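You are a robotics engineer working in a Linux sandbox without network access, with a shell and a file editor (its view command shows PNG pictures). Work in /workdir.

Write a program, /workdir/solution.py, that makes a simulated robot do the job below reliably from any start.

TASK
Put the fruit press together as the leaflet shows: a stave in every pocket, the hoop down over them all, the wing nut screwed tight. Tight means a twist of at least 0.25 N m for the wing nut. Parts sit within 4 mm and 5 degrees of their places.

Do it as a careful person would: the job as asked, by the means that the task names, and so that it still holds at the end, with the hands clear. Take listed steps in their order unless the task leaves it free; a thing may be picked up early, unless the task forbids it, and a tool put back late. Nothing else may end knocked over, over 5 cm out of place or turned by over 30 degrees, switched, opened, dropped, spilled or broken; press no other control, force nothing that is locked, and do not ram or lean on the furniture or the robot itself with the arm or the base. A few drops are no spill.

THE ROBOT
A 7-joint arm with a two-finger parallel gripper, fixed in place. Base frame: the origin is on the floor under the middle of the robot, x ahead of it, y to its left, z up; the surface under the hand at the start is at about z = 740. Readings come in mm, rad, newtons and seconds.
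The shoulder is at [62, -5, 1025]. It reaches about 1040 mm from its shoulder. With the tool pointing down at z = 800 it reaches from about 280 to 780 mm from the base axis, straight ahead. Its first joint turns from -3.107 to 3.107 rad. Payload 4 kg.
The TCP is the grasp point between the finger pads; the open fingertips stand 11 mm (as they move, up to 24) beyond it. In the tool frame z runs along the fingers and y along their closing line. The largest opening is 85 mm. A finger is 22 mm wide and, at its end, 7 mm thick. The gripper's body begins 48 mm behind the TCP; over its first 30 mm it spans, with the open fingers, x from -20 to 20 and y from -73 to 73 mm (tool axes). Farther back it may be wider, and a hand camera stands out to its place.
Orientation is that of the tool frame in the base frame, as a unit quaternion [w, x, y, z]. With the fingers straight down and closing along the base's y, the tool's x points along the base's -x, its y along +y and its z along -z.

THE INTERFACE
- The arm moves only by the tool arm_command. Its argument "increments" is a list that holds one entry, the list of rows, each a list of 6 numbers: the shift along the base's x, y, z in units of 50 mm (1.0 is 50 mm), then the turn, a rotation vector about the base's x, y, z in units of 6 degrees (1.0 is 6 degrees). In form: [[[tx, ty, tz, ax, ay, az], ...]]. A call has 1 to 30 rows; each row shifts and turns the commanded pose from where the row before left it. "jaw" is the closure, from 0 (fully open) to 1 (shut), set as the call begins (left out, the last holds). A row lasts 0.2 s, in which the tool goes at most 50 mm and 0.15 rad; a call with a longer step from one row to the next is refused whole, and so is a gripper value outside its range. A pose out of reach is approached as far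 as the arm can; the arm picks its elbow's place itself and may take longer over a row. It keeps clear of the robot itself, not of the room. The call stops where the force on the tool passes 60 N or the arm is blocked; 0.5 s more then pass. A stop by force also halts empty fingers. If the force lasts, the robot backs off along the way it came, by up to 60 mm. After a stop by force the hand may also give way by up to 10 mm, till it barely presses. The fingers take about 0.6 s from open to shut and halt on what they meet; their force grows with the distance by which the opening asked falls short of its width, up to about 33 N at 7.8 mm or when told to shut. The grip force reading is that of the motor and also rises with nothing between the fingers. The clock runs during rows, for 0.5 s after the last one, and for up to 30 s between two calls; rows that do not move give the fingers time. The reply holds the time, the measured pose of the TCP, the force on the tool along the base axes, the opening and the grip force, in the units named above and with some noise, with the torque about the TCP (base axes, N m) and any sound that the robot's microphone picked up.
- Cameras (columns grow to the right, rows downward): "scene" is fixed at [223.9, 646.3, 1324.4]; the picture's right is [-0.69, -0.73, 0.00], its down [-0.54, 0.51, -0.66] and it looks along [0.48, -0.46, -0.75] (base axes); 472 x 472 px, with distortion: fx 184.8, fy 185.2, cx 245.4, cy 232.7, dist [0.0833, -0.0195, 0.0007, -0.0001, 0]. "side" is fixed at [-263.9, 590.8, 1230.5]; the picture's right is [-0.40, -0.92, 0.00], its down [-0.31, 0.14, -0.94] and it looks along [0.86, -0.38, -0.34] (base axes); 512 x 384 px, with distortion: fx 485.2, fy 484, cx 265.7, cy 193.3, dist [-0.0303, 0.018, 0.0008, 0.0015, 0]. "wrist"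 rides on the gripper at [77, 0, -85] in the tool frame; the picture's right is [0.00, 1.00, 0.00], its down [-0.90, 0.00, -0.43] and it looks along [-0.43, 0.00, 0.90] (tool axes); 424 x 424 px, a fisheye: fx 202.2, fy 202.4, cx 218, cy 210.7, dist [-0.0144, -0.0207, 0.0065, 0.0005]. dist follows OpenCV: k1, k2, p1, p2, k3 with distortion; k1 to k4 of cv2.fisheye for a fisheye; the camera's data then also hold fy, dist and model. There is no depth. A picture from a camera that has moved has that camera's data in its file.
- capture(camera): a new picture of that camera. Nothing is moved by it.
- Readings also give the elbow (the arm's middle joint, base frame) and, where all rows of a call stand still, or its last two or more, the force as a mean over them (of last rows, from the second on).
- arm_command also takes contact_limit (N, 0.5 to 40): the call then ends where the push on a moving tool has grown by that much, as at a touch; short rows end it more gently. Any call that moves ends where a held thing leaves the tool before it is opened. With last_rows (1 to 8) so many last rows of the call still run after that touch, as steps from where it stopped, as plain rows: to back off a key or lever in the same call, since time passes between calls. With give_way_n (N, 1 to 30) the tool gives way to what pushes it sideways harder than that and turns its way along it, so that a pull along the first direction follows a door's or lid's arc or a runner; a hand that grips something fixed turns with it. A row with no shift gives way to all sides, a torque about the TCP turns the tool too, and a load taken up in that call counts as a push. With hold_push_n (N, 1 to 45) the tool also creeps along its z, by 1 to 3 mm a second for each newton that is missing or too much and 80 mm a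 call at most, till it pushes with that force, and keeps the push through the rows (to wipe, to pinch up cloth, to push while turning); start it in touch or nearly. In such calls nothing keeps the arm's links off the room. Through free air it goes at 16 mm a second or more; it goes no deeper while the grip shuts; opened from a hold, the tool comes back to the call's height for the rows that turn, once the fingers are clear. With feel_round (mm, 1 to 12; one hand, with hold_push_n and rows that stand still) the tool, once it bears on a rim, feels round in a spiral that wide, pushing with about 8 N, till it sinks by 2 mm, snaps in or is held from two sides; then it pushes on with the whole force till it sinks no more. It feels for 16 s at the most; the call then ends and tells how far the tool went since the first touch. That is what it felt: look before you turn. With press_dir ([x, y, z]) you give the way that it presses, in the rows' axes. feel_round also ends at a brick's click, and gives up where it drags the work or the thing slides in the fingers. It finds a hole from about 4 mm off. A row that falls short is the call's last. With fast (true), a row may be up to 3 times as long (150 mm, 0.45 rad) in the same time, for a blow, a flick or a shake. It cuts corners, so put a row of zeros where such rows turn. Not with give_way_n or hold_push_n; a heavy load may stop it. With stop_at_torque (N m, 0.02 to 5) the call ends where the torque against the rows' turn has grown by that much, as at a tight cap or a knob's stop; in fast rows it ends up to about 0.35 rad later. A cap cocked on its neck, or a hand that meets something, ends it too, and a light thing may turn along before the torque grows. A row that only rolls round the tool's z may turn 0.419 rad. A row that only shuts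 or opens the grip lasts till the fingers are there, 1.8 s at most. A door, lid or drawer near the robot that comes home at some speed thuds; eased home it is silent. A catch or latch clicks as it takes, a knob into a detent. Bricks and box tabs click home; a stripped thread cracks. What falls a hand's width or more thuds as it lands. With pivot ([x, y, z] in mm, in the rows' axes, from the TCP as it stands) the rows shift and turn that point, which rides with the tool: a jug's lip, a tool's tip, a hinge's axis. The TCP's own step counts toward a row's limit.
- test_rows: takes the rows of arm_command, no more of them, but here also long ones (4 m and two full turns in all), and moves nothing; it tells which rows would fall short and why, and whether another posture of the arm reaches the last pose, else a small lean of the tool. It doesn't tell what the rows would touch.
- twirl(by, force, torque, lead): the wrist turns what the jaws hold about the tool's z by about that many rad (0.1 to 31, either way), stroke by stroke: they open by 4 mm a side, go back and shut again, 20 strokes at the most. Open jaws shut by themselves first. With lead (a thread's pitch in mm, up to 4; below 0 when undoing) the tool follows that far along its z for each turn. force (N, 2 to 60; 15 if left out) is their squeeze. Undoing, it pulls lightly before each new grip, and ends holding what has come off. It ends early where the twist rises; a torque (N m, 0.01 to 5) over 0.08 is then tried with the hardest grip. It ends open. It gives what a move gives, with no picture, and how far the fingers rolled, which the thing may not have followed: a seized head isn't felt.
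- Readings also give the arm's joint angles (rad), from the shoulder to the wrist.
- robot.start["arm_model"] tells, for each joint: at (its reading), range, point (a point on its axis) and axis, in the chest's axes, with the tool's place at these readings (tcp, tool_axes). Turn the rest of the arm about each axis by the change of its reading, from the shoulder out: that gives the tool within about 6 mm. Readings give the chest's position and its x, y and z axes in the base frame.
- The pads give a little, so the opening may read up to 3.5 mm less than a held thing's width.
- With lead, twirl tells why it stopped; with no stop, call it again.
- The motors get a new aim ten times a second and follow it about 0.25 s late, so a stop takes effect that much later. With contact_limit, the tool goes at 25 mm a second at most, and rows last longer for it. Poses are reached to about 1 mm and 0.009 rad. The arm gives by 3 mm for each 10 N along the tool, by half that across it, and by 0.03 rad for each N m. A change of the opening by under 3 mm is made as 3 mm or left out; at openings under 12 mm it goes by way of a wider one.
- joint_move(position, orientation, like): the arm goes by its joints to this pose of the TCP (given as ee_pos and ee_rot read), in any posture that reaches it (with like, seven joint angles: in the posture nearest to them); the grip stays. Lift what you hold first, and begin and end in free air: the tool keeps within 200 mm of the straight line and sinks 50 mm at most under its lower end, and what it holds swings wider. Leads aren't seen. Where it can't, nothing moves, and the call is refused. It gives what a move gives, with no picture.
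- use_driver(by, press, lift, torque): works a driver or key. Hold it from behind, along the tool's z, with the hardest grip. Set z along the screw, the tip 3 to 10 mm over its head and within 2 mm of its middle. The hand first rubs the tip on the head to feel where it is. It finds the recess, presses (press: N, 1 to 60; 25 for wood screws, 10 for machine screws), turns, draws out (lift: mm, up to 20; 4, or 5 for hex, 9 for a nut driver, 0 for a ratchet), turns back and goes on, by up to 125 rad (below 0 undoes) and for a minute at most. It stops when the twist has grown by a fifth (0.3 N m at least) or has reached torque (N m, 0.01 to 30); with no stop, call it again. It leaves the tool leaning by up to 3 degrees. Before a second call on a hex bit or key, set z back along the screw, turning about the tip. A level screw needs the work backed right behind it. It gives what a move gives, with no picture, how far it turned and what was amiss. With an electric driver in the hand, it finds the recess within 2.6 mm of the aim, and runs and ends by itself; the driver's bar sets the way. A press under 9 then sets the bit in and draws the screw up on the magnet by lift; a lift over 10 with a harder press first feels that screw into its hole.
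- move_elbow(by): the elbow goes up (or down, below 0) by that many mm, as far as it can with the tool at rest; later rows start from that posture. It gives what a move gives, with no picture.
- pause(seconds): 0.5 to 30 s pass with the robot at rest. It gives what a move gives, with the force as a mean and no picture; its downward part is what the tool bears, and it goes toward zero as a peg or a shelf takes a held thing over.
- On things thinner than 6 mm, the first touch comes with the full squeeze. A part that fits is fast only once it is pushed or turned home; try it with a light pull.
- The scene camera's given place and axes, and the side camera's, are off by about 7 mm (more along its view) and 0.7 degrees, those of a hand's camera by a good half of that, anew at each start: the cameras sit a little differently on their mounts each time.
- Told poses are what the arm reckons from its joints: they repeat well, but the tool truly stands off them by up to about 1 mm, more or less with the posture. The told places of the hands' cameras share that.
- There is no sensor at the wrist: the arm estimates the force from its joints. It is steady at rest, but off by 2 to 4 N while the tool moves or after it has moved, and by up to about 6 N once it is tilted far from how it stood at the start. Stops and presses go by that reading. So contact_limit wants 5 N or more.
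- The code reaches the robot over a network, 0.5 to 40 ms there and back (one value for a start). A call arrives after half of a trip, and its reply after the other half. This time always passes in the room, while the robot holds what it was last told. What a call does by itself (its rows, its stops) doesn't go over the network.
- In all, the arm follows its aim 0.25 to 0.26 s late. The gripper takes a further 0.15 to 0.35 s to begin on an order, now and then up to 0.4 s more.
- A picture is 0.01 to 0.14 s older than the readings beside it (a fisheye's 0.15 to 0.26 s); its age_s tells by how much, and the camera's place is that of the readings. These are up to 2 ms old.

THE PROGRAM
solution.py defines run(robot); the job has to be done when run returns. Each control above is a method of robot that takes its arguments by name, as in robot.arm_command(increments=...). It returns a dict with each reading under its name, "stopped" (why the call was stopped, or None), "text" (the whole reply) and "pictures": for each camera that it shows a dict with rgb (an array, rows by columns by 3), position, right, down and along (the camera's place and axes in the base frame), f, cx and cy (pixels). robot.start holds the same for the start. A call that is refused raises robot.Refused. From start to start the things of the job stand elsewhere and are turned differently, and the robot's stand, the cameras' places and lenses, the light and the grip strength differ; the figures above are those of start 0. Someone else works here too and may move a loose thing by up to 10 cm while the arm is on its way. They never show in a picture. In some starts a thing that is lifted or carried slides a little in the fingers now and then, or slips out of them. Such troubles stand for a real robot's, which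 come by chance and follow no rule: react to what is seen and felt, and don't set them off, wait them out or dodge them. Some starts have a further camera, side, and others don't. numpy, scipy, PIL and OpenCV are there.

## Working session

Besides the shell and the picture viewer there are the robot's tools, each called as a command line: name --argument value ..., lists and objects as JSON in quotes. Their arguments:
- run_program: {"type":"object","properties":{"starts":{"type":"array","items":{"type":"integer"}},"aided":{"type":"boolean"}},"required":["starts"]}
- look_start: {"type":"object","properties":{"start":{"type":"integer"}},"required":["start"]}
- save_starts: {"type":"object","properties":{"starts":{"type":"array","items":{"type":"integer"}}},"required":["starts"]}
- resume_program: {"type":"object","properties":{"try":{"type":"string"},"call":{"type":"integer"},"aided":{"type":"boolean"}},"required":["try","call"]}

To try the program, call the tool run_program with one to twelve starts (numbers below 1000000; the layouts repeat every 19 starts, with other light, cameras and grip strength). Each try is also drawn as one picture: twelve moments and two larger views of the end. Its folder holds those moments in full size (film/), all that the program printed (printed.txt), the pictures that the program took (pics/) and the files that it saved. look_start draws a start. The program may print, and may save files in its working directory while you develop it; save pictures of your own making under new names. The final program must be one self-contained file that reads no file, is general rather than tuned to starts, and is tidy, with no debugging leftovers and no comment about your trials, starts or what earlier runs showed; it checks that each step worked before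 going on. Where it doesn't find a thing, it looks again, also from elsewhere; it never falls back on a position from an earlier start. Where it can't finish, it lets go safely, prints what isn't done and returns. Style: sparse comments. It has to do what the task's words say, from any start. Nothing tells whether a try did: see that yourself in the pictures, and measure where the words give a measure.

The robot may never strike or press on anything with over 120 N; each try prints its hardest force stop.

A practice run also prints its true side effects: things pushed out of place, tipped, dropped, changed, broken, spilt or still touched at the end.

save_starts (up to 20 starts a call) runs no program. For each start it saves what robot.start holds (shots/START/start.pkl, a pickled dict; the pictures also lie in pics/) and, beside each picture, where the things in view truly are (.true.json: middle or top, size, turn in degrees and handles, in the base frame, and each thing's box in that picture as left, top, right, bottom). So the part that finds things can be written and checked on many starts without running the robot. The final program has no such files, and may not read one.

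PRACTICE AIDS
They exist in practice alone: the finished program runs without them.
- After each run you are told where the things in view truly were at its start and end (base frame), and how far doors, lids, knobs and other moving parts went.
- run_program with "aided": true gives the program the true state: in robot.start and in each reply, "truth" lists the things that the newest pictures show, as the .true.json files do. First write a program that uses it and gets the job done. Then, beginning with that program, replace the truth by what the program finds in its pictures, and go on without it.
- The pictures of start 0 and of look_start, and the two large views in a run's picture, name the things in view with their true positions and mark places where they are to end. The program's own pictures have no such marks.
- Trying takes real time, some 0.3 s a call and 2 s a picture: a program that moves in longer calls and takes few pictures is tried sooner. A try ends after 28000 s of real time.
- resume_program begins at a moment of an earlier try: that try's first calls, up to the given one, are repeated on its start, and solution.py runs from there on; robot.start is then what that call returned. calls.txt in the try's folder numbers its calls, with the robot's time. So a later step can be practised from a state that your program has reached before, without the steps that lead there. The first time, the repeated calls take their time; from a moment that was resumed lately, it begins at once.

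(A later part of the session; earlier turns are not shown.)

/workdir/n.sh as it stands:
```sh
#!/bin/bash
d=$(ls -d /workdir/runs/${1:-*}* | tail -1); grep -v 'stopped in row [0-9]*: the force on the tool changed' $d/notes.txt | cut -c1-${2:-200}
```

run_program --starts '[164,165,166,167,168,169,170,171,172,173,174,175]'

```text
start 164: the program ran to its end; ended at 1056 s after 500 calls; force stops 0; side effects: none; picture: runs/024_start164/film.png
truly, at the start (base frame, mm): oak stave middle [297.0, 528.0, 800.0], turned -31.0 degrees; oak stave middle [335.0, 505.0, 800.0], turned -31.0 degrees; oak stave middle [372.0, 482.0, 800.0], turned -31.0 degrees; oak stave middle [410.0, 459.0, 800.0], turned -31.0 degrees; oak stave middle [447.0, 436.0, 800.0], turned -31.0 degrees; oak stave middle [328.0, 579.0, 800.0], turned -31.0 degrees; oak stave middle [366.0, 556.0, 800.0], turned -31.0 degrees; oak stave middle [403.0, 533.0, 800.0], turned -31.0 degrees; oak stave middle [441.0, 511.0, 800.0], turned -31.0 degrees; oak stave middle [479.0, 488.0, 800.0], turned -31.0 degrees; strainer disc middle [580.0, 153.0, 748.0], turned 147.0 degrees; press plate middle [714.0, 21.0, 757.0], turned -116.0 degrees; spacer block middle [504.0, 53.0, 768.0], turned 116.0 degrees; thrust washer middle [448.0, 291.0, 745.0], turned -1.0 degrees; top hoop middle [904.0, 118.0, 748.0], turned -24.0 degrees; wing nut middle [303.0, 344.0, 753.0], turned 81.0 degrees
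truly, at the end (base frame, mm): oak stave middle [574.0, 254.0, 823.0], turned -171.0 degrees; oak stave middle [514.0, 285.0, 823.0], turned -63.0 degrees; oak stave middle [539.0, 260.0, 823.0], turned -27.0 degrees; oak stave middle [508.0, 321.0, 823.0], turned -99.0 degrees; oak stave middle [525.0, 352.0, 823.0], turned -135.0 degrees; oak stave middle [591.0, 363.0, 823.0], turned -27.0 degrees; oak stave middle [557.0, 368.0, 823.0], turned 9.0 degrees; oak stave middle [606.0, 271.0, 823.0], turned 45.0 degrees; oak stave middle [623.0, 302.0, 823.0], turned -99.0 degrees; oak stave middle [617.0, 338.0, 823.0], turned -63.0 degrees; strainer disc middle [566.0, 311.0, 800.0], turned 140.0 degrees; press plate middle [566.0, 311.0, 825.0], turned -84.0 degrees; spacer block middle [565.0, 310.0, 870.0], turned 113.0 degrees; thrust washer middle [567.0, 311.0, 903.0], turned -16.0 degrees; top hoop middle [566.0, 312.0, 870.0], turned 26.0 degrees; wing nut middle [566.0, 311.0, 921.0], turned 30.0 degrees
hoop: the arm stopped: the held thing left the tool; the commanded pose is now the measured one
The press is put together and the wing nut is tight.
calls 500 real 989 s cpu 74 s

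start 165: the program ran to its end; ended at 983 s after 452 calls; force stops 0; side effects: none; picture: runs/024_start165/film.png
truly, at the start (base frame, mm): oak stave middle [537.0, 410.0, 800.0], turned -66.0 degrees; oak stave middle [555.0, 370.0, 800.0], turned -66.0 degrees; oak stave middle [572.0, 330.0, 800.0], turned -66.0 degrees; oak stave middle [590.0, 289.0, 800.0], turned -66.0 degrees; oak stave middle [608.0, 249.0, 800.0], turned -66.0 degrees; oak stave middle [592.0, 434.0, 800.0], turned -66.0 degrees; oak stave middle [610.0, 394.0, 800.0], turned -66.0 degrees; oak stave middle [627.0, 354.0, 800.0], turned -66.0 degrees; oak stave middle [645.0, 314.0, 800.0], turned -66.0 degrees; oak stave middle [663.0, 273.0, 800.0], turned -66.0 degrees; strainer disc middle [419.0, -157.0, 748.0], turned 12.0 degrees; press plate middle [412.0, -303.0, 757.0], turned -4.0 degrees; spacer block middle [683.0, -7.0, 768.0], turned -52.0 degrees; thrust washer middle [350.0, 107.0, 745.0], turned -167.0 degrees; top hoop middle [596.0, -188.0, 748.0], turned 4.0 degrees; wing nut middle [409.0, 201.0, 753.0], turned 19.0 degrees
truly, at the end (base frame, mm): oak stave middle [570.0, 12.0, 823.0], turned -180.0 degrees; oak stave middle [536.0, 117.0, 823.0], turned -144.0 degrees; oak stave middle [536.0, 23.0, 823.0], turned -36.0 degrees; oak stave middle [515.0, 88.0, 823.0], turned -108.0 degrees; oak stave middle [515.0, 52.0, 823.0], turned -72.0 degrees; oak stave middle [625.0, 88.0, 823.0], turned -72.0 degrees; oak stave middle [625.0, 52.0, 823.0], turned -108.0 degrees; oak stave middle [604.0, 116.0, 823.0], turned -36.0 degrees; oak stave middle [604.0, 23.0, 823.0], turned 36.0 degrees; oak stave middle [570.0, 128.0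, 823.0], turned 180.0 degrees; strainer disc middle [571.0, 69.0, 800.0], turned 7.0 degrees; press plate middle [570.0, 71.0, 825.0], turned -15.0 degrees; spacer block middle [569.0, 69.0, 870.0], turned -52.0 degrees; thrust washer middle [570.0, 70.0, 903.0], turned -180.0 degrees; top hoop middle [570.0, 71.0, 870.0], turned 41.0 degrees; wing nut middle [570.0, 70.0, 921.0], turned -14.0 degrees
The press is put together and the wing nut is tight.
calls 452 real 908 s cpu 50 s

start 166: the program ran to its end; ended at 1045 s after 494 calls; force stops 0; side effects: none; picture: runs/024_start166/film.png
truly, at the start (base frame, mm): oak stave middle [212.0, 635.0, 800.0], turned -36.0 degrees; oak stave middle [248.0, 609.0, 800.0], turned -36.0 degrees; oak stave middle [283.0, 583.0, 800.0], turned -36.0 degrees; oak stave middle [319.0, 557.0, 800.0], turned -36.0 degrees; oak stave middle [354.0, 531.0, 800.0], turned -36.0 degrees; oak stave middle [248.0, 683.0, 800.0], turned -36.0 degrees; oak stave middle [283.0, 657.0, 800.0], turned -36.0 degrees; oak stave middle [319.0, 631.0, 800.0], turned -36.0 degrees; oak stave middle [354.0, 605.0, 800.0], turned -36.0 degrees; oak stave middle [390.0, 579.0, 800.0], turned -36.0 degrees; strainer disc middle [437.0, 107.0, 748.0], turned -36.0 degrees; press plate middle [373.0, 256.0, 757.0], turned 168.0 degrees; spacer block middle [697.0, 181.0, 768.0], turned -123.0 degrees; thrust washer middle [567.0, 173.0, 745.0], turned -144.0 degrees; top hoop middle [557.0, -22.0, 748.0], turned -175.0 degrees; wing nut middle [248.0, 366.0, 753.0], turned -27.0 degrees
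truly, at the end (base frame, mm): oak stave middle [466.0, 341.0, 823.0], turned -135.0 degrees; oak stave middle [367.0, 391.0, 823.0], turned -99.0 degrees; oak stave middle [433.0, 325.0, 823.0], turned -171.0 degrees; oak stave middle [372.0, 355.0, 823.0], turned -63.0 degrees; oak stave middle [398.0, 330.0, 823.0], turned -27.0 degrees; oak stave middle [450.0, 434.0, 823.0], turned -27.0 degrees; oak stave middle [476.0, 408.0, 823.0], turned -63.0 degrees; oak stave middle [415.0, 440.0, 823.0], turned 9.0 degrees; oak stave middle [482.0, 373.0, 823.0], turned -99.0 degrees; oak stave middle [383.0, 423.0, 823.0], turned -135.0 degrees; strainer disc middle [425.0, 382.0, 800.0], turned -75.0 degrees; press plate middle [425.0, 382.0, 825.0], turned -171.0 degrees; spacer block middle [424.0, 382.0, 870.0], turned -90.0 degrees; thrust washer middle [424.0, 382.0, 903.0], turned -112.0 degrees; top hoop middle [424.0, 381.0, 870.0], turned -118.0 degrees; wing nut middle [424.0, 382.0, 921.0], turned -30.0 degrees
The press is put together and the wing nut is tight.
calls 494 real 1021 s cpu 50 s

start 167: the program ran to its end; ended at 1101 s after 495 calls; force stops 0; side effects: none; picture: runs/024_start167/film.png
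truly, at the start (base frame, mm): oak stave middle [389.0, -51.0, 800.0], turned -81.0 degrees; oak stave middle [396.0, -95.0, 800.0], turned -81.0 degrees; oak stave middle [403.0, -138.0, 800.0], turned -81.0 degrees; oak stave middle [411.0, -181.0, 800.0], turned -81.0 degrees; oak stave middle [418.0, -225.0, 800.0], turned -81.0 degrees; oak stave middle [449.0, -42.0, 800.0], turned -81.0 degrees; oak stave middle [456.0, -85.0, 800.0], turned -81.0 degrees; oak stave middle [463.0, -128.0, 800.0], turned -81.0 degrees; oak stave middle [470.0, -172.0, 800.0], turned -81.0 degrees; oak stave middle [477.0, -215.0, 800.0], turned -81.0 degrees; strainer disc middle [397.0, -681.0, 748.0], turned 1.0 degrees; press plate middle [430.0, -371.0, 757.0], turned 70.0 degrees; spacer block middle [639.0, -424.0, 768.0], turned 9.0 degrees; thrust washer middle [644.0, -170.0, 745.0], turned -26.0 degrees; top hoop middle [641.0, -573.0, 748.0], turned -58.0 degrees; wing nut middle [552.0, -46.0, 753.0], turned -126.0 degrees
truly, at the end (base frame, mm): oak stave middle [515.0, -312.0, 823.0], turned -108.0 degrees; oak stave middle [536.0, -283.0, 823.0], turned -144.0 degrees; oak stave middle [515.0, -348.0, 823.0], turned -72.0 degrees; oak stave middle [536.0, -377.0, 823.0], turned -36.0 degrees; oak stave middle [570.0, -388.0, 823.0], turned 180.0 degrees; oak stave middle [570.0, -272.0, 823.0], turned 0.0 degrees; oak stave middle [604.0, -283.0, 823.0], turned 144.0 degrees; oak stave middle [625.0, -312.0, 823.0], turned -72.0 degrees; oak stave middle [604.0, -377.0, 823.0], turned -144.0 degrees; oak stave middle [625.0, -348.0, 823.0], turned -108.0 degrees; strainer disc middle [570.0, -331.0, 800.0], turned 61.0 degrees; press plate middle [570.0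, -331.0, 825.0], turned -17.0 degrees; spacer block middle [571.0, -331.0, 870.0], turned 21.0 degrees; thrust washer middle [570.0, -330.0, 903.0], turned -26.0 degrees; top hoop middle [569.0, -329.0, 870.0], turned -23.0 degrees; wing nut middle [570.0, -330.0, 921.0], turned 167.0 degrees
press plate: the press plate is not where it was
The press is put together and the wing nut is tight.
calls 495 real 999 s cpu 82 s

start 168: the program ran to its end; ended at 1008 s after 467 calls; force stops 0; side effects: none; picture: runs/024_start168/film.png
truly, at the start (base frame, mm): oak stave middle [252.0, 474.0, 800.0], turned -50.0 degrees; oak stave middle [281.0, 440.0, 800.0], turned -50.0 degrees; oak stave middle [309.0, 406.0, 800.0], turned -50.0 degrees; oak stave middle [337.0, 373.0, 800.0], turned -50.0 degrees; oak stave middle [366.0, 339.0, 800.0], turned -50.0 degrees; oak stave middle [298.0, 512.0, 800.0], turned -50.0 degrees; oak stave middle [327.0, 479.0, 800.0], turned -50.0 degrees; oak stave middle [355.0, 445.0, 800.0], turned -50.0 degrees; oak stave middle [383.0, 411.0, 800.0], turned -50.0 degrees; oak stave middle [412.0, 378.0, 800.0], turned -50.0 degrees; strainer disc middle [446.0, 164.0, 748.0], turned 98.0 degrees; press plate middle [614.0, -76.0, 757.0], turned -60.0 degrees; spacer block middle [475.0, 432.0, 768.0], turned -16.0 degrees; thrust washer middle [631.0, 217.0, 745.0], turned -38.0 degrees; top hoop middle [784.0, 18.0, 748.0], turned -12.0 degrees; wing nut middle [306.0, 295.0, 753.0], turned 146.0 degrees
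truly, at the end (base frame, mm): oak stave middle [489.0, 317.0, 823.0], turned -135.0 degrees; oak stave middle [540.0, 219.0, 823.0], turned -171.0 degrees; oak stave middle [473.0, 285.0, 823.0], turned -99.0 degrees; oak stave middle [504.0, 224.0, 823.0], turned -27.0 degrees; oak stave middle [479.0, 249.0, 823.0], turned -63.0 degrees; oak stave middle [582.0, 302.0, 823.0], turned -63.0 degrees; oak stave middle [556.0, 327.0, 823.0], turned -27.0 degrees; oak stave middle [587.0, 267.0, 823.0], turned -99.0 degrees; oak stave middle [521.0, 333.0, 823.0], turned 9.0 degrees; oak stave middle [571.0, 235.0, 823.0], turned 45.0 degrees; strainer disc middle [530.0, 276.0, 800.0], turned 131.0 degrees; press plate middle [531.0, 275.0, 825.0], turned -27.0 degrees; spacer block middle [531.0, 276.0, 870.0], turned -44.0 degrees; thrust washer middle [530.0, 276.0, 903.0], turned -41.0 degrees; top hoop middle [530.0, 276.0, 870.0], turned 33.0 degrees; wing nut middle [530.0, 276.0, 921.0], turned 77.0 degrees
The press is put together and the wing nut is tight.
calls 467 real 948 s cpu 59 s

start 169: the program ran to its end; ended at 1031 s after 469 calls; force stops 0; side effects: none; picture: runs/024_start169/film.png
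truly, at the start (base frame, mm): oak stave middle [379.0, 460.0, 800.0], turned -10.0 degrees; oak stave middle [422.0, 452.0, 800.0], turned -10.0 degrees; oak stave middle [465.0, 444.0, 800.0], turned -10.0 degrees; oak stave middle [509.0, 437.0, 800.0], turned -10.0 degrees; oak stave middle [552.0, 429.0, 800.0], turned -10.0 degrees; oak stave middle [389.0, 519.0, 800.0], turned -10.0 degrees; oak stave middle [432.0, 511.0, 800.0], turned -10.0 degrees; oak stave middle [476.0, 504.0, 800.0], turned -10.0 degrees; oak stave middle [519.0, 496.0, 800.0], turned -10.0 degrees; oak stave middle [562.0, 488.0, 800.0], turned -10.0 degrees; strainer disc middle [635.0, 99.0, 748.0], turned -117.0 degrees; press plate middle [758.0, 9.0, 757.0], turned -24.0 degrees; spacer block middle [524.0, 180.0, 768.0], turned -118.0 degrees; thrust washer middle [873.0, -75.0, 745.0], turned -3.0 degrees; top hoop middle [921.0, 89.0, 748.0], turned -152.0 degrees; wing nut middle [427.0, 296.0, 753.0], turned 142.0 degrees
truly, at the end (base frame, mm): oak stave middle [585.0, 285.0, 823.0], turned -63.0 degrees; oak stave middle [610.0, 260.0, 823.0], turned -27.0 degrees; oak stave middle [579.0, 321.0, 823.0], turned -99.0 degrees; oak stave middle [596.0, 353.0, 823.0], turned 45.0 degrees; oak stave middle [693.0, 302.0, 823.0], turned 81.0 degrees; oak stave middle [645.0, 254.0, 823.0], turned 9.0 degrees; oak stave middle [678.0, 270.0, 823.0], turned 45.0 degrees; oak stave middle [628.0, 369.0, 823.0], turned -171.0 degrees; oak stave middle [662.0, 363.0, 823.0], turned -27.0 degrees; oak stave middle [688.0, 337.0, 823.0], turned 117.0 degrees; strainer disc middle [637.0, 312.0, 800.0], turned -120.0 degrees; press plate middle [637.0, 311.0, 825.0], turned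 -3.0 degrees; spacer block middle [636.0, 311.0, 870.0], turned -156.0 degrees; thrust washer middle [637.0, 311.0, 903.0], turned 41.0 degrees; top hoop middle [637.0, 311.0, 870.0], turned -97.0 degrees; wing nut middle [636.0, 311.0, 921.0], turned 127.0 degrees
The press is put together and the wing nut is tight.
calls 469 real 942 s cpu 47 s

start 170: the program ran to its end; ended at 1035 s after 483 calls; force stops 0; side effects: none; picture: runs/024_start170/film.png
truly, at the start (base frame, mm): oak stave middle [533.0, 391.0, 800.0], turned -64.0 degrees; oak stave middle [553.0, 352.0, 800.0], turned -64.0 degrees; oak stave middle [572.0, 312.0, 800.0], turned -64.0 degrees; oak stave middle [591.0, 273.0, 800.0], turned -64.0 degrees; oak stave middle [611.0, 233.0, 800.0], turned -64.0 degrees; oak stave middle [587.0, 418.0, 800.0], turned -64.0 degrees; oak stave middle [606.0, 378.0, 800.0], turned -64.0 degrees; oak stave middle [626.0, 339.0, 800.0], turned -64.0 degrees; oak stave middle [645.0, 299.0, 800.0], turned -64.0 degrees; oak stave middle [665.0, 260.0, 800.0], turned -64.0 degrees; strainer disc middle [428.0, 9.0, 748.0], turned 5.0 degrees; press plate middle [575.0, -63.0, 757.0], turned -121.0 degrees; spacer block middle [710.0, 58.0, 768.0], turned -41.0 degrees; thrust washer middle [382.0, 212.0, 745.0], turned -46.0 degrees; top hoop middle [753.0, -250.0, 748.0], turned 89.0 degrees; wing nut middle [447.0, 430.0, 753.0], turned -73.0 degrees
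truly, at the end (base frame, mm): oak stave middle [570.0, 12.0, 823.0], turned 0.0 degrees; oak stave middle [536.0, 117.0, 823.0], turned -144.0 degrees; oak stave middle [536.0, 23.0, 823.0], turned -36.0 degrees; oak stave middle [514.0, 52.0, 823.0], turned -72.0 degrees; oak stave middle [515.0, 88.0, 823.0], turned -108.0 degrees; oak stave middle [625.0, 87.0, 823.0], turned -72.0 degrees; oak stave middle [624.0, 52.0, 823.0], turned -108.0 degrees; oak stave middle [604.0, 117.0, 823.0], turned -36.0 degrees; oak stave middle [570.0, 128.0, 823.0], turned 180.0 degrees; oak stave middle [604.0, 24.0, 823.0], turned 36.0 degrees; strainer disc middle [570.0, 70.0, 800.0], turned 4.0 degrees; press plate middle [571.0, 69.0, 825.0], turned -121.0 degrees; spacer block middle [570.0, 70.0, 870.0], turned -65.0 degrees; thrust washer middle [570.0, 70.0, 903.0], turned -97.0 degrees; top hoop middle [570.0, 71.0, 870.0], turned 137.0 degrees; wing nut middle [570.0, 70.0, 921.0], turned -141.0 degrees
hoop: the arm stopped: stopped in row 7: the held thing left the tool; the commanded pose is now the measured one
The press is put together and the wing nut is tight.
calls 483 real 975 s cpu 78 s

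start 171: the program ran to its end; ended at 1005 s after 460 calls; force stops 0; side effects: none; picture: runs/024_start171/film.png
truly, at the start (base frame, mm): oak stave middle [274.0, 397.0, 800.0], turned -37.0 degrees; oak stave middle [309.0, 370.0, 800.0], turned -37.0 degrees; oak stave middle [344.0, 344.0, 800.0], turned -37.0 degrees; oak stave middle [379.0, 318.0, 800.0], turned -37.0 degrees; oak stave middle [415.0, 291.0, 800.0], turned -37.0 degrees; oak stave middle [309.0, 445.0, 800.0], turned -37.0 degrees; oak stave middle [345.0, 418.0, 800.0], turned -37.0 degrees; oak stave middle [380.0, 392.0, 800.0], turned -37.0 degrees; oak stave middle [415.0, 366.0, 800.0], turned -37.0 degrees; oak stave middle [450.0, 339.0, 800.0], turned -37.0 degrees; strainer disc middle [464.0, 144.0, 748.0], turned 41.0 degrees; press plate middle [756.0, 0.0, 757.0], turned -144.0 degrees; spacer block middle [887.0, 217.0, 768.0], turned -61.0 degrees; thrust washer middle [575.0, 11.0, 745.0], turned 153.0 degrees; top hoop middle [979.0, 59.0, 748.0], turned -15.0 degrees; wing nut middle [675.0, 127.0, 753.0], turned -147.0 degrees
truly, at the end (base frame, mm): oak stave middle [595.0, 282.0, 823.0], turned -135.0 degrees; oak stave middle [585.0, 214.0, 823.0], turned -63.0 degrees; oak stave middle [579.0, 249.0, 823.0], turned -99.0 degrees; oak stave middle [610.0, 189.0, 823.0], turned -27.0 degrees; oak stave middle [645.0, 183.0, 823.0], turned 9.0 degrees; oak stave middle [693.0, 232.0, 823.0], turned -99.0 degrees; oak stave middle [677.0, 199.0, 823.0], turned 45.0 degrees; oak stave middle [627.0, 298.0, 823.0], turned -171.0 degrees; oak stave middle [662.0, 293.0, 823.0], turned -27.0 degrees; oak stave middle [688.0, 267.0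, 823.0], turned -63.0 degrees; strainer disc middle [636.0, 241.0, 800.0], turned -21.0 degrees; press plate middle [636.0, 240.0, 825.0], turned -123.0 degrees; spacer block middle [636.0, 241.0, 870.0], turned -77.0 degrees; thrust washer middle [636.0, 241.0, 903.0], turned -150.0 degrees; top hoop middle [636.0, 240.0, 870.0], turned 75.0 degrees; wing nut middle [636.0, 241.0, 921.0], turned -161.0 degrees
The press is put together and the wing nut is tight.
calls 460 real 935 s cpu 50 s

start 172: the program ran to its end; ended at 1053 s after 486 calls; force stops 0; side effects: none; picture: runs/024_start172/film.png
truly, at the start (base frame, mm): oak stave middle [460.0, 499.0, 800.0], turned -72.0 degrees; oak stave middle [474.0, 457.0, 800.0], turned -72.0 degrees; oak stave middle [487.0, 415.0, 800.0], turned -72.0 degrees; oak stave middle [501.0, 373.0, 800.0], turned -72.0 degrees; oak stave middle [514.0, 331.0, 800.0], turned -72.0 degrees; oak stave middle [517.0, 517.0, 800.0], turned -72.0 degrees; oak stave middle [531.0, 475.0, 800.0], turned -72.0 degrees; oak stave middle [544.0, 433.0, 800.0], turned -72.0 degrees; oak stave middle [558.0, 392.0, 800.0], turned -72.0 degrees; oak stave middle [571.0, 350.0, 800.0], turned -72.0 degrees; strainer disc middle [581.0, -10.0, 748.0], turned 130.0 degrees; press plate middle [809.0, -50.0, 757.0], turned -42.0 degrees; spacer block middle [530.0, 97.0, 768.0], turned -172.0 degrees; thrust washer middle [766.0, 138.0, 745.0], turned 79.0 degrees; top hoop middle [1009.0, 99.0, 748.0], turned 120.0 degrees; wing nut middle [429.0, 279.0, 753.0], turned 134.0 degrees
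truly, at the end (base frame, mm): oak stave middle [677.0, 200.0, 823.0], turned 45.0 degrees; oak stave middle [596.0, 282.0, 823.0], turned -135.0 degrees; oak stave middle [610.0, 189.0, 823.0], turned -27.0 degrees; oak stave middle [579.0, 249.0, 823.0], turned -99.0 degrees; oak stave middle [585.0, 214.0, 823.0], turned -63.0 degrees; oak stave middle [688.0, 267.0, 823.0], turned -63.0 degrees; oak stave middle [694.0, 231.0, 823.0], turned -99.0 degrees; oak stave middle [663.0, 292.0, 823.0], turned -27.0 degrees; oak stave middle [628.0, 298.0, 823.0], turned -171.0 degrees; oak stave middle [646.0, 184.0, 823.0], turned 9.0 degrees; strainer disc middle [636.0, 241.0, 800.0], turned 127.0 degrees; press plate middle [636.0, 240.0, 825.0], turned 3.0 degrees; spacer block middle [637.0, 241.0, 870.0], turned 149.0 degrees; thrust washer middle [637.0, 240.0, 903.0], turned 88.0 degrees; top hoop middle [636.0, 240.0, 870.0], turned -178.0 degrees; wing nut middle [636.0, 241.0, 921.0], turned 55.0 degrees
strainer: the arm stopped: stopped in row 5: the held thing left the tool; the commanded pose is now the measured one
The press is put together and the wing nut is tight.
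calls 486 real 932 s cpu 58 s

start 173: the program ran to its end; ended at 1121 s after 540 calls; force stops 0; side effects: none; picture: runs/024_start173/film.png
truly, at the start (base frame, mm): oak stave middle [181.0, 512.0, 800.0], turned -65.0 degrees; oak stave middle [200.0, 472.0, 800.0], turned -65.0 degrees; oak stave middle [218.0, 433.0, 800.0], turned -65.0 degrees; oak stave middle [237.0, 393.0, 800.0], turned -65.0 degrees; oak stave middle [256.0, 353.0, 800.0], turned -65.0 degrees; oak stave middle [235.0, 538.0, 800.0], turned -65.0 degrees; oak stave middle [254.0, 498.0, 800.0], turned -65.0 degrees; oak stave middle [273.0, 458.0, 800.0], turned -65.0 degrees; oak stave middle [291.0, 418.0, 800.0], turned -65.0 degrees; oak stave middle [310.0, 379.0, 800.0], turned -65.0 degrees; strainer disc middle [522.0, 156.0, 748.0], turned -155.0 degrees; press plate middle [654.0, -94.0, 757.0], turned 18.0 degrees; spacer block middle [363.0, 280.0, 768.0], turned 106.0 degrees; thrust washer middle [646.0, 319.0, 745.0], turned -29.0 degrees; top hoop middle [822.0, 40.0, 748.0], turned 119.0 degrees; wing nut middle [345.0, 598.0, 753.0], turned 66.0 degrees
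truly, at the end (base frame, mm): oak stave middle [552.0, 303.0, 823.0], turned -99.0 degrees; oak stave middle [536.0, 271.0, 823.0], turned -135.0 degrees; oak stave middle [504.0, 254.0, 823.0], turned -171.0 degrees; oak stave middle [469.0, 259.0, 823.0], turned -27.0 degrees; oak stave middle [443.0, 285.0, 823.0], turned -63.0 degrees; oak stave middle [547.0, 337.0, 823.0], turned -63.0 degrees; oak stave middle [521.0, 363.0, 823.0], turned -27.0 degrees; oak stave middle [486.0, 369.0, 823.0], turned -171.0 degrees; oak stave middle [454.0, 352.0, 823.0], turned -135.0 degrees; oak stave middle [438.0, 321.0, 823.0], turned -99.0 degrees; strainer disc middle [494.0, 312.0, 800.0], turned -170.0 degrees; press plate middle [495.0, 310.0, 825.0], turned 63.0 degrees; spacer block middle [495.0, 311.0, 870.0], turned 116.0 degrees; thrust washer middle [494.0, 311.0, 903.0], turned -31.0 degrees; top hoop middle [494.0, 312.0, 870.0], turned -135.0 degrees; wing nut middle [495.0, 311.0, 921.0], turned 32.0 degrees
strainer: the strainer is not in the fingers
The press is put together and the wing nut is tight.
calls 540 real 1092 s cpu 66 s

start 174: the program ran to its end; ended at 985 s after 456 calls; force stops 0; side effects: none; picture: runs/024_start174/film.png
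truly, at the start (base frame, mm): oak stave middle [401.0, 468.0, 800.0], turned -56.0 degrees; oak stave middle [426.0, 431.0, 800.0], turned -56.0 degrees; oak stave middle [450.0, 395.0, 800.0], turned -56.0 degrees; oak stave middle [475.0, 359.0, 800.0], turned -56.0 degrees; oak stave middle [500.0, 322.0, 800.0], turned -56.0 degrees; oak stave middle [450.0, 502.0, 800.0], turned -56.0 degrees; oak stave middle [475.0, 465.0, 800.0], turned -56.0 degrees; oak stave middle [500.0, 429.0, 800.0], turned -56.0 degrees; oak stave middle [525.0, 393.0, 800.0], turned -56.0 degrees; oak stave middle [550.0, 356.0, 800.0], turned -56.0 degrees; strainer disc middle [727.0, 56.0, 748.0], turned -51.0 degrees; press plate middle [831.0, -49.0, 757.0], turned -17.0 degrees; spacer block middle [642.0, -51.0, 768.0], turned -173.0 degrees; thrust washer middle [577.0, 119.0, 745.0], turned 110.0 degrees; top hoop middle [973.0, 81.0, 748.0], turned -175.0 degrees; wing nut middle [417.0, 250.0, 753.0], turned 152.0 degrees
truly, at the end (base frame, mm): oak stave middle [646.0, 184.0, 823.0], turned -171.0 degrees; oak stave middle [595.0, 282.0, 823.0], turned -135.0 degrees; oak stave middle [610.0, 189.0, 823.0], turned -27.0 degrees; oak stave middle [579.0, 249.0, 823.0], turned -99.0 degrees; oak stave middle [584.0, 214.0, 823.0], turned -63.0 degrees; oak stave middle [688.0, 267.0, 822.0], turned -63.0 degrees; oak stave middle [693.0, 231.0, 823.0], turned -99.0 degrees; oak stave middle [663.0, 292.0, 823.0], turned -27.0 degrees; oak stave middle [677.0, 199.0, 823.0], turned 45.0 degrees; oak stave middle [627.0, 298.0, 823.0], turned -171.0 degrees; strainer disc middle [636.0, 240.0, 800.0], turned -42.0 degrees; press plate middle [636.0, 241.0, 825.0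], turned 27.0 degrees; spacer block middle [637.0, 241.0, 870.0], turned -165.0 degrees; thrust washer middle [636.0, 241.0, 903.0], turned 107.0 degrees; top hoop middle [635.0, 240.0, 870.0], turned -96.0 degrees; wing nut middle [636.0, 241.0, 921.0], turned 66.0 degrees
The press is put together and the wing nut is tight.
calls 456 real 912 s cpu 48 s

start 175: the program ran to its end; ended at 1053 s after 507 calls; force stops 0; side effects: none; picture: runs/024_start175/film.png
truly, at the start (base frame, mm): oak stave middle [284.0, 467.0, 800.0], turned -8.0 degrees; oak stave middle [327.0, 460.0, 800.0], turned -8.0 degrees; oak stave middle [371.0, 454.0, 800.0], turned -8.0 degrees; oak stave middle [414.0, 448.0, 800.0], turned -8.0 degrees; oak stave middle [458.0, 441.0, 800.0], turned -8.0 degrees; oak stave middle [293.0, 526.0, 800.0], turned -8.0 degrees; oak stave middle [336.0, 520.0, 800.0], turned -8.0 degrees; oak stave middle [380.0, 513.0, 800.0], turned -8.0 degrees; oak stave middle [423.0, 507.0, 800.0], turned -8.0 degrees; oak stave middle [467.0, 500.0, 800.0], turned -8.0 degrees; strainer disc middle [548.0, 84.0, 748.0], turned -122.0 degrees; press plate middle [714.0, -101.0, 757.0], turned 137.0 degrees; spacer block middle [413.0, 198.0, 768.0], turned 147.0 degrees; thrust washer middle [443.0, 142.0, 745.0], turned -35.0 degrees; top hoop middle [770.0, 103.0, 748.0], turned -24.0 degrees; wing nut middle [305.0, 285.0, 753.0], turned 170.0 degrees
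truly, at the end (base frame, mm): oak stave middle [444.0, 285.0, 823.0], turned -63.0 degrees; oak stave middle [469.0, 261.0, 823.0], turned -27.0 degrees; oak stave middle [438.0, 320.0, 823.0], turned -99.0 degrees; oak stave middle [504.0, 255.0, 823.0], turned 9.0 degrees; oak stave middle [486.0, 368.0, 823.0], turned 9.0 degrees; oak stave middle [454.0, 352.0, 823.0], turned -135.0 degrees; oak stave middle [536.0, 271.0, 823.0], turned 45.0 degrees; oak stave middle [552.0, 302.0, 823.0], turned -99.0 degrees; oak stave middle [521.0, 363.0, 823.0], turned -27.0 degrees; oak stave middle [546.0, 338.0, 823.0], turned -63.0 degrees; strainer disc middle [494.0, 312.0, 800.0], turned -119.0 degrees; press plate middle [495.0, 311.0, 825.0], turned -154.0 degrees; spacer block middle [495.0, 311.0, 870.0], turned 144.0 degrees; thrust washer middle [494.0, 311.0, 903.0], turned -15.0 degrees; top hoop middle [495.0, 312.0, 870.0], turned -29.0 degrees; wing nut middle [495.0, 311.0, 921.0], turned 115.0 degrees
The press is put together and the wing nut is tight.
calls 507 real 1065 s cpu 55 s
```

```bash
cd /workdir && for s in 164 165 166 167 168 169 170 171 172 173 174 175; do echo "$s: $(grep -h '] twist' runs/024_start$s/notes.txt) hops $(grep -c ' hop ' runs/024_start$s/notes.txt) aside $(grep -c 'aside to' runs/024_start$s/notes.txt) push $(grep -c ' push ' runs/024_start$s/notes.txt) refused $(grep -c REFUSED runs/024_start$s/notes.txt)"; done; ./n.sh 024_start173 200 | grep -v ' cand ' | head -50
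```

```text
164: [489] twist 0.73 0.01 hops 0 aside 0 push 0 refused 0
165: [441] twist 0.9199999999999999 -0.07 hops 0 aside 0 push 0 refused 0
166: [483] twist 0.91 -0.14 hops 0 aside 0 push 0 refused 0
167: [484] twist 0.78 0.27 hops 0 aside 1 push 0 refused 0
168: [456] twist 1.08 -0.01 hops 0 aside 0 push 0 refused 0
169: [458] twist 0.97 -0.23 hops 2 aside 0 push 0 refused 0
170: [472] twist 0.88 0.01 hops 0 aside 0 push 0 refused 0
171: [449] twist 0.85 -0.01 hops 0 aside 0 push 0 refused 0
172: [475] twist 0.76 0.1 hops 0 aside 0 push 0 refused 0
173: [529] twist 0.66 0.15 hops 0 aside 0 push 0 refused 0
174: [445] twist 0.83 0.11 hops 0 aside 0 push 0 refused 0
175: [496] twist 0.9299999999999999 0.03 hops 0 aside 0 push 0 refused 0
[26]       colours [1.   0.54 1.   0.98 1.   0.87 0.36 0.39]
[26]   noted holder [245.66 445.24 755.  ] 0 
[26]       colours [1.   0.93 0.08 1.   1.   0.   0.   0.  ]
[26]   noted press plate [654.2  -93.92 757.  ] 0 
[26]       colours [0.95 0.97 0.   0.99 0.   0.   0.44 0.28]
[26]   noted hoop [820.93  39.97 748.5 ] 0 
[26]       colours [0.97 0.96 0.83 0.58 0.97 0.73 0.81 0.86]
[26]   noted strainer [521.35 157.14 748.  ] 0 
[26]       colours [0.99 0.   0.99 0.   0.89 0.98 0.99 0.83]
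[26]   noted wing nut [344.58 597.1  753.  ] 0 
[26]       colours [0.99 0.99 1.   0.98 0.99 0.99 0.91 1.  ]
[26]   noted spacer [362.49 280.03 768.  ] 0 
[26]       colours [1.   1.   0.03 1.   1.   1.   1.   1.  ]
[26]   noted washer [645.72 319.09 745.  ] 0 
[31] strainer seen [ 1.37 -1.45  0.  ] 0.6 grip 24 39.0 
[35] TROUBLE strainer the strainer is not in the fingers
[45]       colours [0.5  0.97 0.28]
[45]    colour [0.85 0.76] [486.7  203.2  776.81]
[45]    tumbled strainer [(array([509., 208., 764.]), 113, 0.44), (array([508., 206., 769.]), 113, 0.49), (array([508., 208., 767.]), 114, 0.44), (array([507., 209., 766.]), 113, 0.44)]
[45]   noted strainer [439.39 153.81 748.  ] 0 
[49] strainer seen [ 1.18 -1.03  0.  ] 0.62 grip 24 39.0 
[58] strainer in hand [0.22 0.06 0.15] 0.3 0.63  25.9
[63] strainer seated [0.08 0.21 0.94] [ 1.1 -1.4 -0.1]
[66]    sits strainer 1 [-1.81  1.57 -1.11] 0.1 0.9 
[75]    sits strainer 3 [-0.74  0.76 -0.21] 0.3 0.7 
[80] press plate seen [0.11 0.64 0.  ] 0.66 grip 47.6 33.0 
[89] press plate in hand [0.22 0.02 0.14] 0.0 0.55  47.7
[94] press plate seated [0.16 0.11 0.96] [ 1.4 -1.4 -0.9]
[97]    sits press plate 1 [-0.26  0.29  0.26] 0.2 0.78 
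[101] stave in slot 10 seen [0.13 0.49 0.  ] 0.86 grip 10 0.0 
[114] stave in pocket 5 seated [ 0.77 -0.36  0.86] [ 0.  -1.2  0.7]
[117]    sits stave in pocket 5 1 [-0.04 -0.03 -1.18] 0.4 0.84 
[121] stave in slot 9 seen [-0.82  0.8   0.  ] 0.85 grip 10 0.0 
[134] stave in pocket 6 seated [0.15 0.58 0.96] [-0.3 -0.8  0. ]
[137]    sits stave in pocket 6 1 [ 0.12  0.22 -1.68] 0.5 0.69 
[141] stave in slot 5 seen [-0.39 -0.1   0.  ] 0.82 grip 10 0.0 
[154] stave in pocket 4 seated [0.39 0.22 0.86] [-0.2  0.   0.6]
[157]    sits stave in pocket 4 1 [ 0.39 -0.   -0.87] 0.2 0.7 
[162] stave in slot 8 seen [ 0.73 -0.71  0.  ] 0.62 grip 10 0.0 
[175] stave in pocket 7 seated [0.54 0.34 0.66] [ 0.6 -0.8  0.2]
[178]    sits stave in pocket 7 1 [ 0.01 -0.06 -1.32] 0.1 0.72 
[182] stave in slot 4 seen [-1.31 -0.07  0.  ] 0.71 grip 10 0.0 
[195] stave in pocket 3 seated [0.05 0.09 0.76] [ 1.3 -1.2 -0.6]
[198]    sits stave in pocket 3 1 [ 0.24 -0.2  -0.92] 0.3 0.83 
[203] stave in slot 7 seen [-0.69  0.45  0.  ] 0.62 grip 10 0.0 
[216] stave in pocket 8 seated [0.7  0.22 0.56] [ 0.4  0.1 -0.8]
[219]    sits stave in pocket 8 1 [ 0.04 -0.04 -0.85] 0.2 0.75 
[223] stave in slot 3 seen [-0.38 -0.39  0.  ] 0.76 grip 10 0.0 
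[236] stave in pocket 2 seated [0.15 0.36 0.86] [ 0.3 -1.6 -0.1]
[239]    sits stave in pocket 2 1 [ 0.04 -0.21 -1.11] 0.6 0.78 
```

View /workdir/runs/024_start173/film.png

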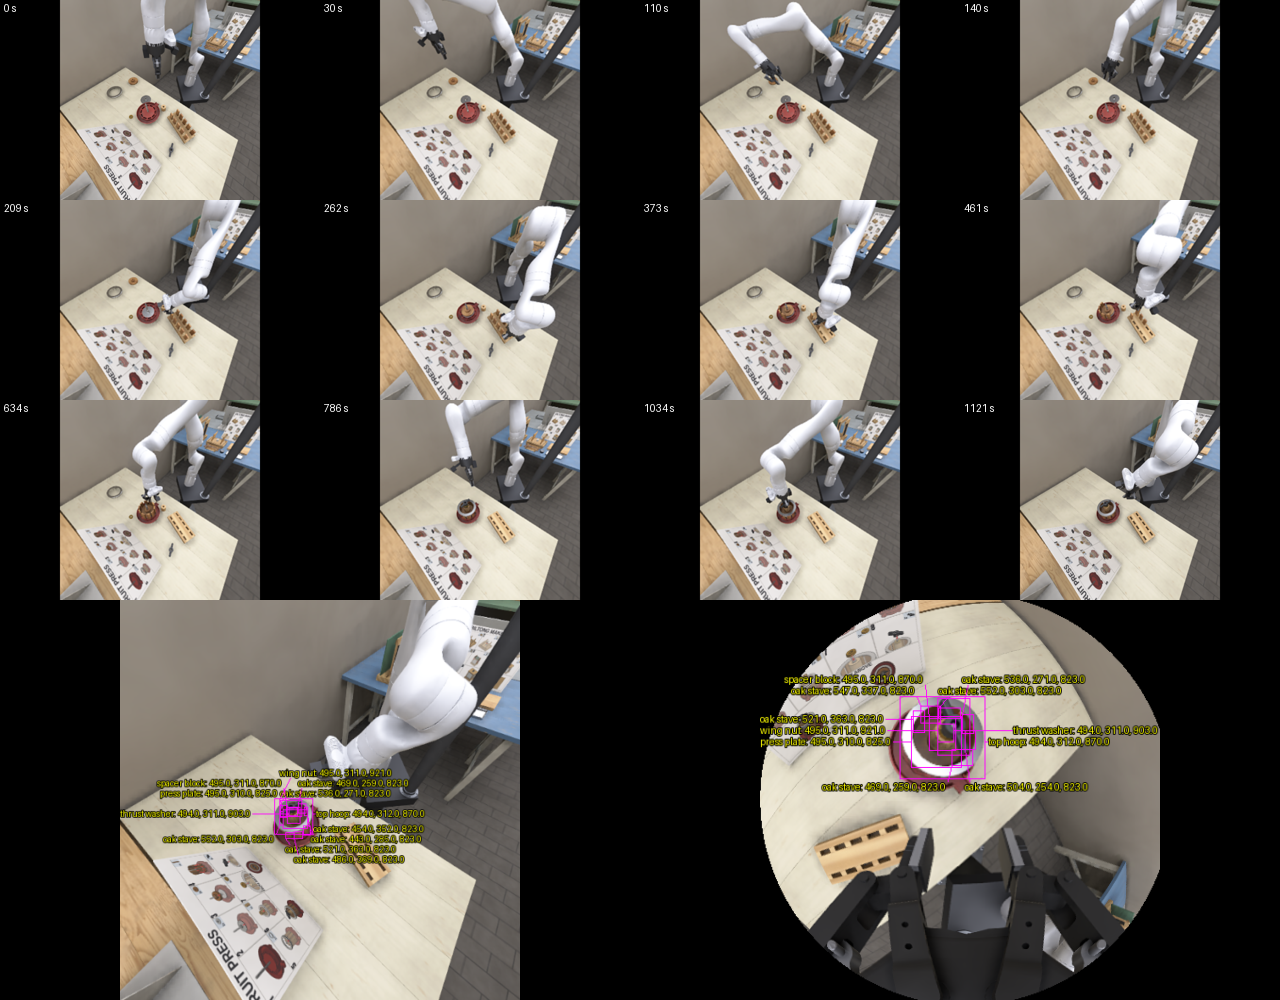

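```bash
cd /workdir && for d in runs/019_* runs/024_*; do echo "$d: $(grep -h 'TROUBLE\|FAILED' $d/notes.txt | sed 's/the arm stopped: //; s/; the commanded.*//; s/stopped in row [0-9]*: //; s/TROUBLE //' | tr '\n' '|' | cut -c1-250)"; done; grep -h 'in hand' runs/019_*/notes.txt runs/024_*/notes.txt | python3 -c "
import sys,re
for l in sys.stdin:
    m=re.search(r'\] (.*) in hand \[(.*?)\] (\S+) (\S+)',l)
    v=[float(x) for x in m.group(2).split()]
    if max(map(abs,v))>1.8 or float(m.group(3))>2.9: print(l.strip()[:120])
"
```

```text
runs/019_start57: [288] hoop the held thing left the tool|[310] hoop the held thing left the tool|
runs/019_start58: 
runs/019_start59: [282] hoop the held thing left the tool|[303] hoop the held thing left the tool|[324] hoop the held thing left the tool|[366] spacer the spacer did not come up|[388] spacer the held thing left the tool|[438] FAILED the spacer is not to be found|
runs/019_start60: 
runs/019_start61: 
runs/019_start62: [28] strainer the strainer is not where it was|
runs/019_start63: [98] stave in pocket 6 the stave did not come up|
runs/019_start64: [75] FAILED the strainer is not to be found|
runs/019_start65: 
runs/019_start66: [36] strainer the strainer did not come up|[320] hoop the hoop is not where it was|
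runs/019_start67: [157] stave in pocket 3 the stave did not come up|[302] hoop the held thing left the tool|
runs/019_start68: 
runs/024_start164: [285] hoop the held thing left the tool|
runs/024_start165: 
runs/024_start166: 
runs/024_start167: [52] press plate the press plate is not where it was|
runs/024_start168: 
runs/024_start169: 
runs/024_start170: [291] hoop the held thing left the tool|
runs/024_start171: 
runs/024_start172: [37] strainer the held thing left the tool|
runs/024_start173: [35] strainer the strainer is not in the fingers|
runs/024_start174: 
runs/024_start175: 
[334] hoop in hand [-7.97  1.4   2.53] 5.6 0.76  17.3
[287] hoop in hand [-5.83  0.28 -4.7 ] 0.3 0.77  17.1
[351] washer in hand [-0.05 -0.13 -0.03] 3.1 0.75  31.2
[326] hoop in hand [-1.93  0.56 -1.85] 0.3 0.71  18.0
[284] hoop in hand [ 2.87 -0.52  2.62] 0.2 0.71  17.6
[283] hoop in hand [ 2.95 -0.46  3.16] 0.2 0.68  17.6
[285] hoop in hand [-2.64  0.02 -1.9 ] 0.3 0.76  17.7
[61] strainer in hand [ 5.12 -0.04  3.22] 0.1 0.71  24.1
[308] hoop in hand [-5.76  1.1  -4.84] 0.3 0.78  17.6
[287] hoop in hand [2.05 0.74 1.92] 0.2 0.78  16.5
```

```bash
cd /workdir && cat > final.py <<'E'
"""Builds the final solution.py from src (debug lines stripped) and lints it."""
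import ast, glob, re, sys, collections
out = sys.argv[1] if len(sys.argv) > 1 else 'solution.py'
text = ''.join(open(f).read() for f in sorted(glob.glob('src/[a-z]_*.py')))
lines = [l for l in text.split('\n') if not re.match(r'\s*(say\(|self\.spy\()', l)]
text = '\n'.join(lines).rstrip('\n') + '\n'
tree = ast.parse(text)
open(out, 'w').write(text)
for k, l in enumerate(lines, 1):
    if len(l) > 120: print('long', k, len(l), l.strip()[:60])
    if re.search(r'say\(|spy|truly|truth', l): print('debug', k, l)
    if l != l.rstrip(): print('trailing', k)
loads = collections.Counter()
for n in ast.walk(tree):
    if isinstance(n, ast.Name) and isinstance(n.ctx, ast.Load): loads[n.id] += 1
    if isinstance(n, ast.Attribute) and isinstance(n.ctx, ast.Load): loads[n.attr] += 1
for n in ast.walk(tree):
    if isinstance(n, (ast.Import, ast.ImportFrom)):
        for a in n.names:
            if not loads[a.asname or a.name]: print('unused import', a.name)
    if isinstance(n, (ast.FunctionDef, ast.ClassDef)) and not loads[n.name] and n.name not in ('run',) and not n.name.startswith('__'): print('unused def', n.name)
    if isinstance(n, ast.Attribute) and isinstance(n.ctx, ast.Store) and not loads[n.attr]: print('unused attr', n.attr, n.lineno)
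    if isinstance(n, ast.FunctionDef):
        used = {m.id for m in ast.walk(n) if isinstance(m, ast.Name) and isinstance(m.ctx, ast.Load)}
        for m in ast.walk(n):
            if isinstance(m, ast.Name) and isinstance(m.ctx, ast.Store) and m.id not in used and m.id != '_': print('unused local', n.name, m.id, m.lineno)
        for a in n.args.args:
            if a.arg not in used and a.arg != 'self': print('unused arg', n.name, a.arg)
for n in tree.body:
    if isinstance(n, ast.Assign):
        for m in ast.walk(n):
            if isinstance(m, ast.Name) and isinstance(m.ctx, ast.Store) and not loads[m.id]: print('unused global', m.id)
print(len(lines), 'lines')
E
python3 final.py v/final.py; cp solution.py bak/sol_024.py; mkdir -p bak/src_024 && cp src/*.py bak/src_024/
```

```text
long 11 125 from scipy.ndimage import binary_dilation, gaussian_filter, 
debug 671     """Finds the base, and where the hand camera truly sits, from pictures taken from several sides."""
long 925 124 patterns.append((yaw, rot_z(yaw) @ rot_y(pi / 2) @ rot_z(rol
long 1261 126 A stave may lean as far as its pocket lets it. On the table 
long 1271 123 penalty = min(4, *(self.arm.best_posture([pinch(middle, leng
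unused arg edges eye
unused arg edges eye
unused attr force 317
1723 lines
```

```bash
cd /workdir && cat dev/ed.py && grep -n 'self.force\|arm.force\|\.reply' src/*.py dev/spy.py | cut -c1-160; ls bak | tail; diff solution.py bak/sol_024.py && echo same
```

```text
def sub(path, old, new, count=1):
    s=open('/workdir/src/'+path).read(); assert old in s,(path,old); open('/workdir/src/'+path,'w').write(s.replace(old,new,count))
def span(path, a, b, new):
    s=open('/workdir/src/'+path).read(); i=s.index(a); j=s.index(b,i) if b else len(s); open('/workdir/src/'+path,'w').write(s[:i]+new+s[j:])
src/c_arm.py:18:        self.reply = reply
src/c_arm.py:22:        self.force = np.array(reply["ft_force"], float)
src/h_job.py:215:            say(seat.name, 'hop', hop, 'at', self.foot() - seat.pose.p, arm.force)
src/h_job.py:225:            say(seat.name, 'seated', self.foot() - seat.pose.p, self.arm.force)
src/h_job.py:511:            say('   stroke', round(left, 1), arm.pose.p, arm.reply["joint angles"][6], idle, arm.twist, arm.width)
sol_018.py
sol_019.py
sol_022.py
sol_023.py
sol_024.py
src1
src_024
src_ctx2
src_ctx3
src_ctx4
same
```

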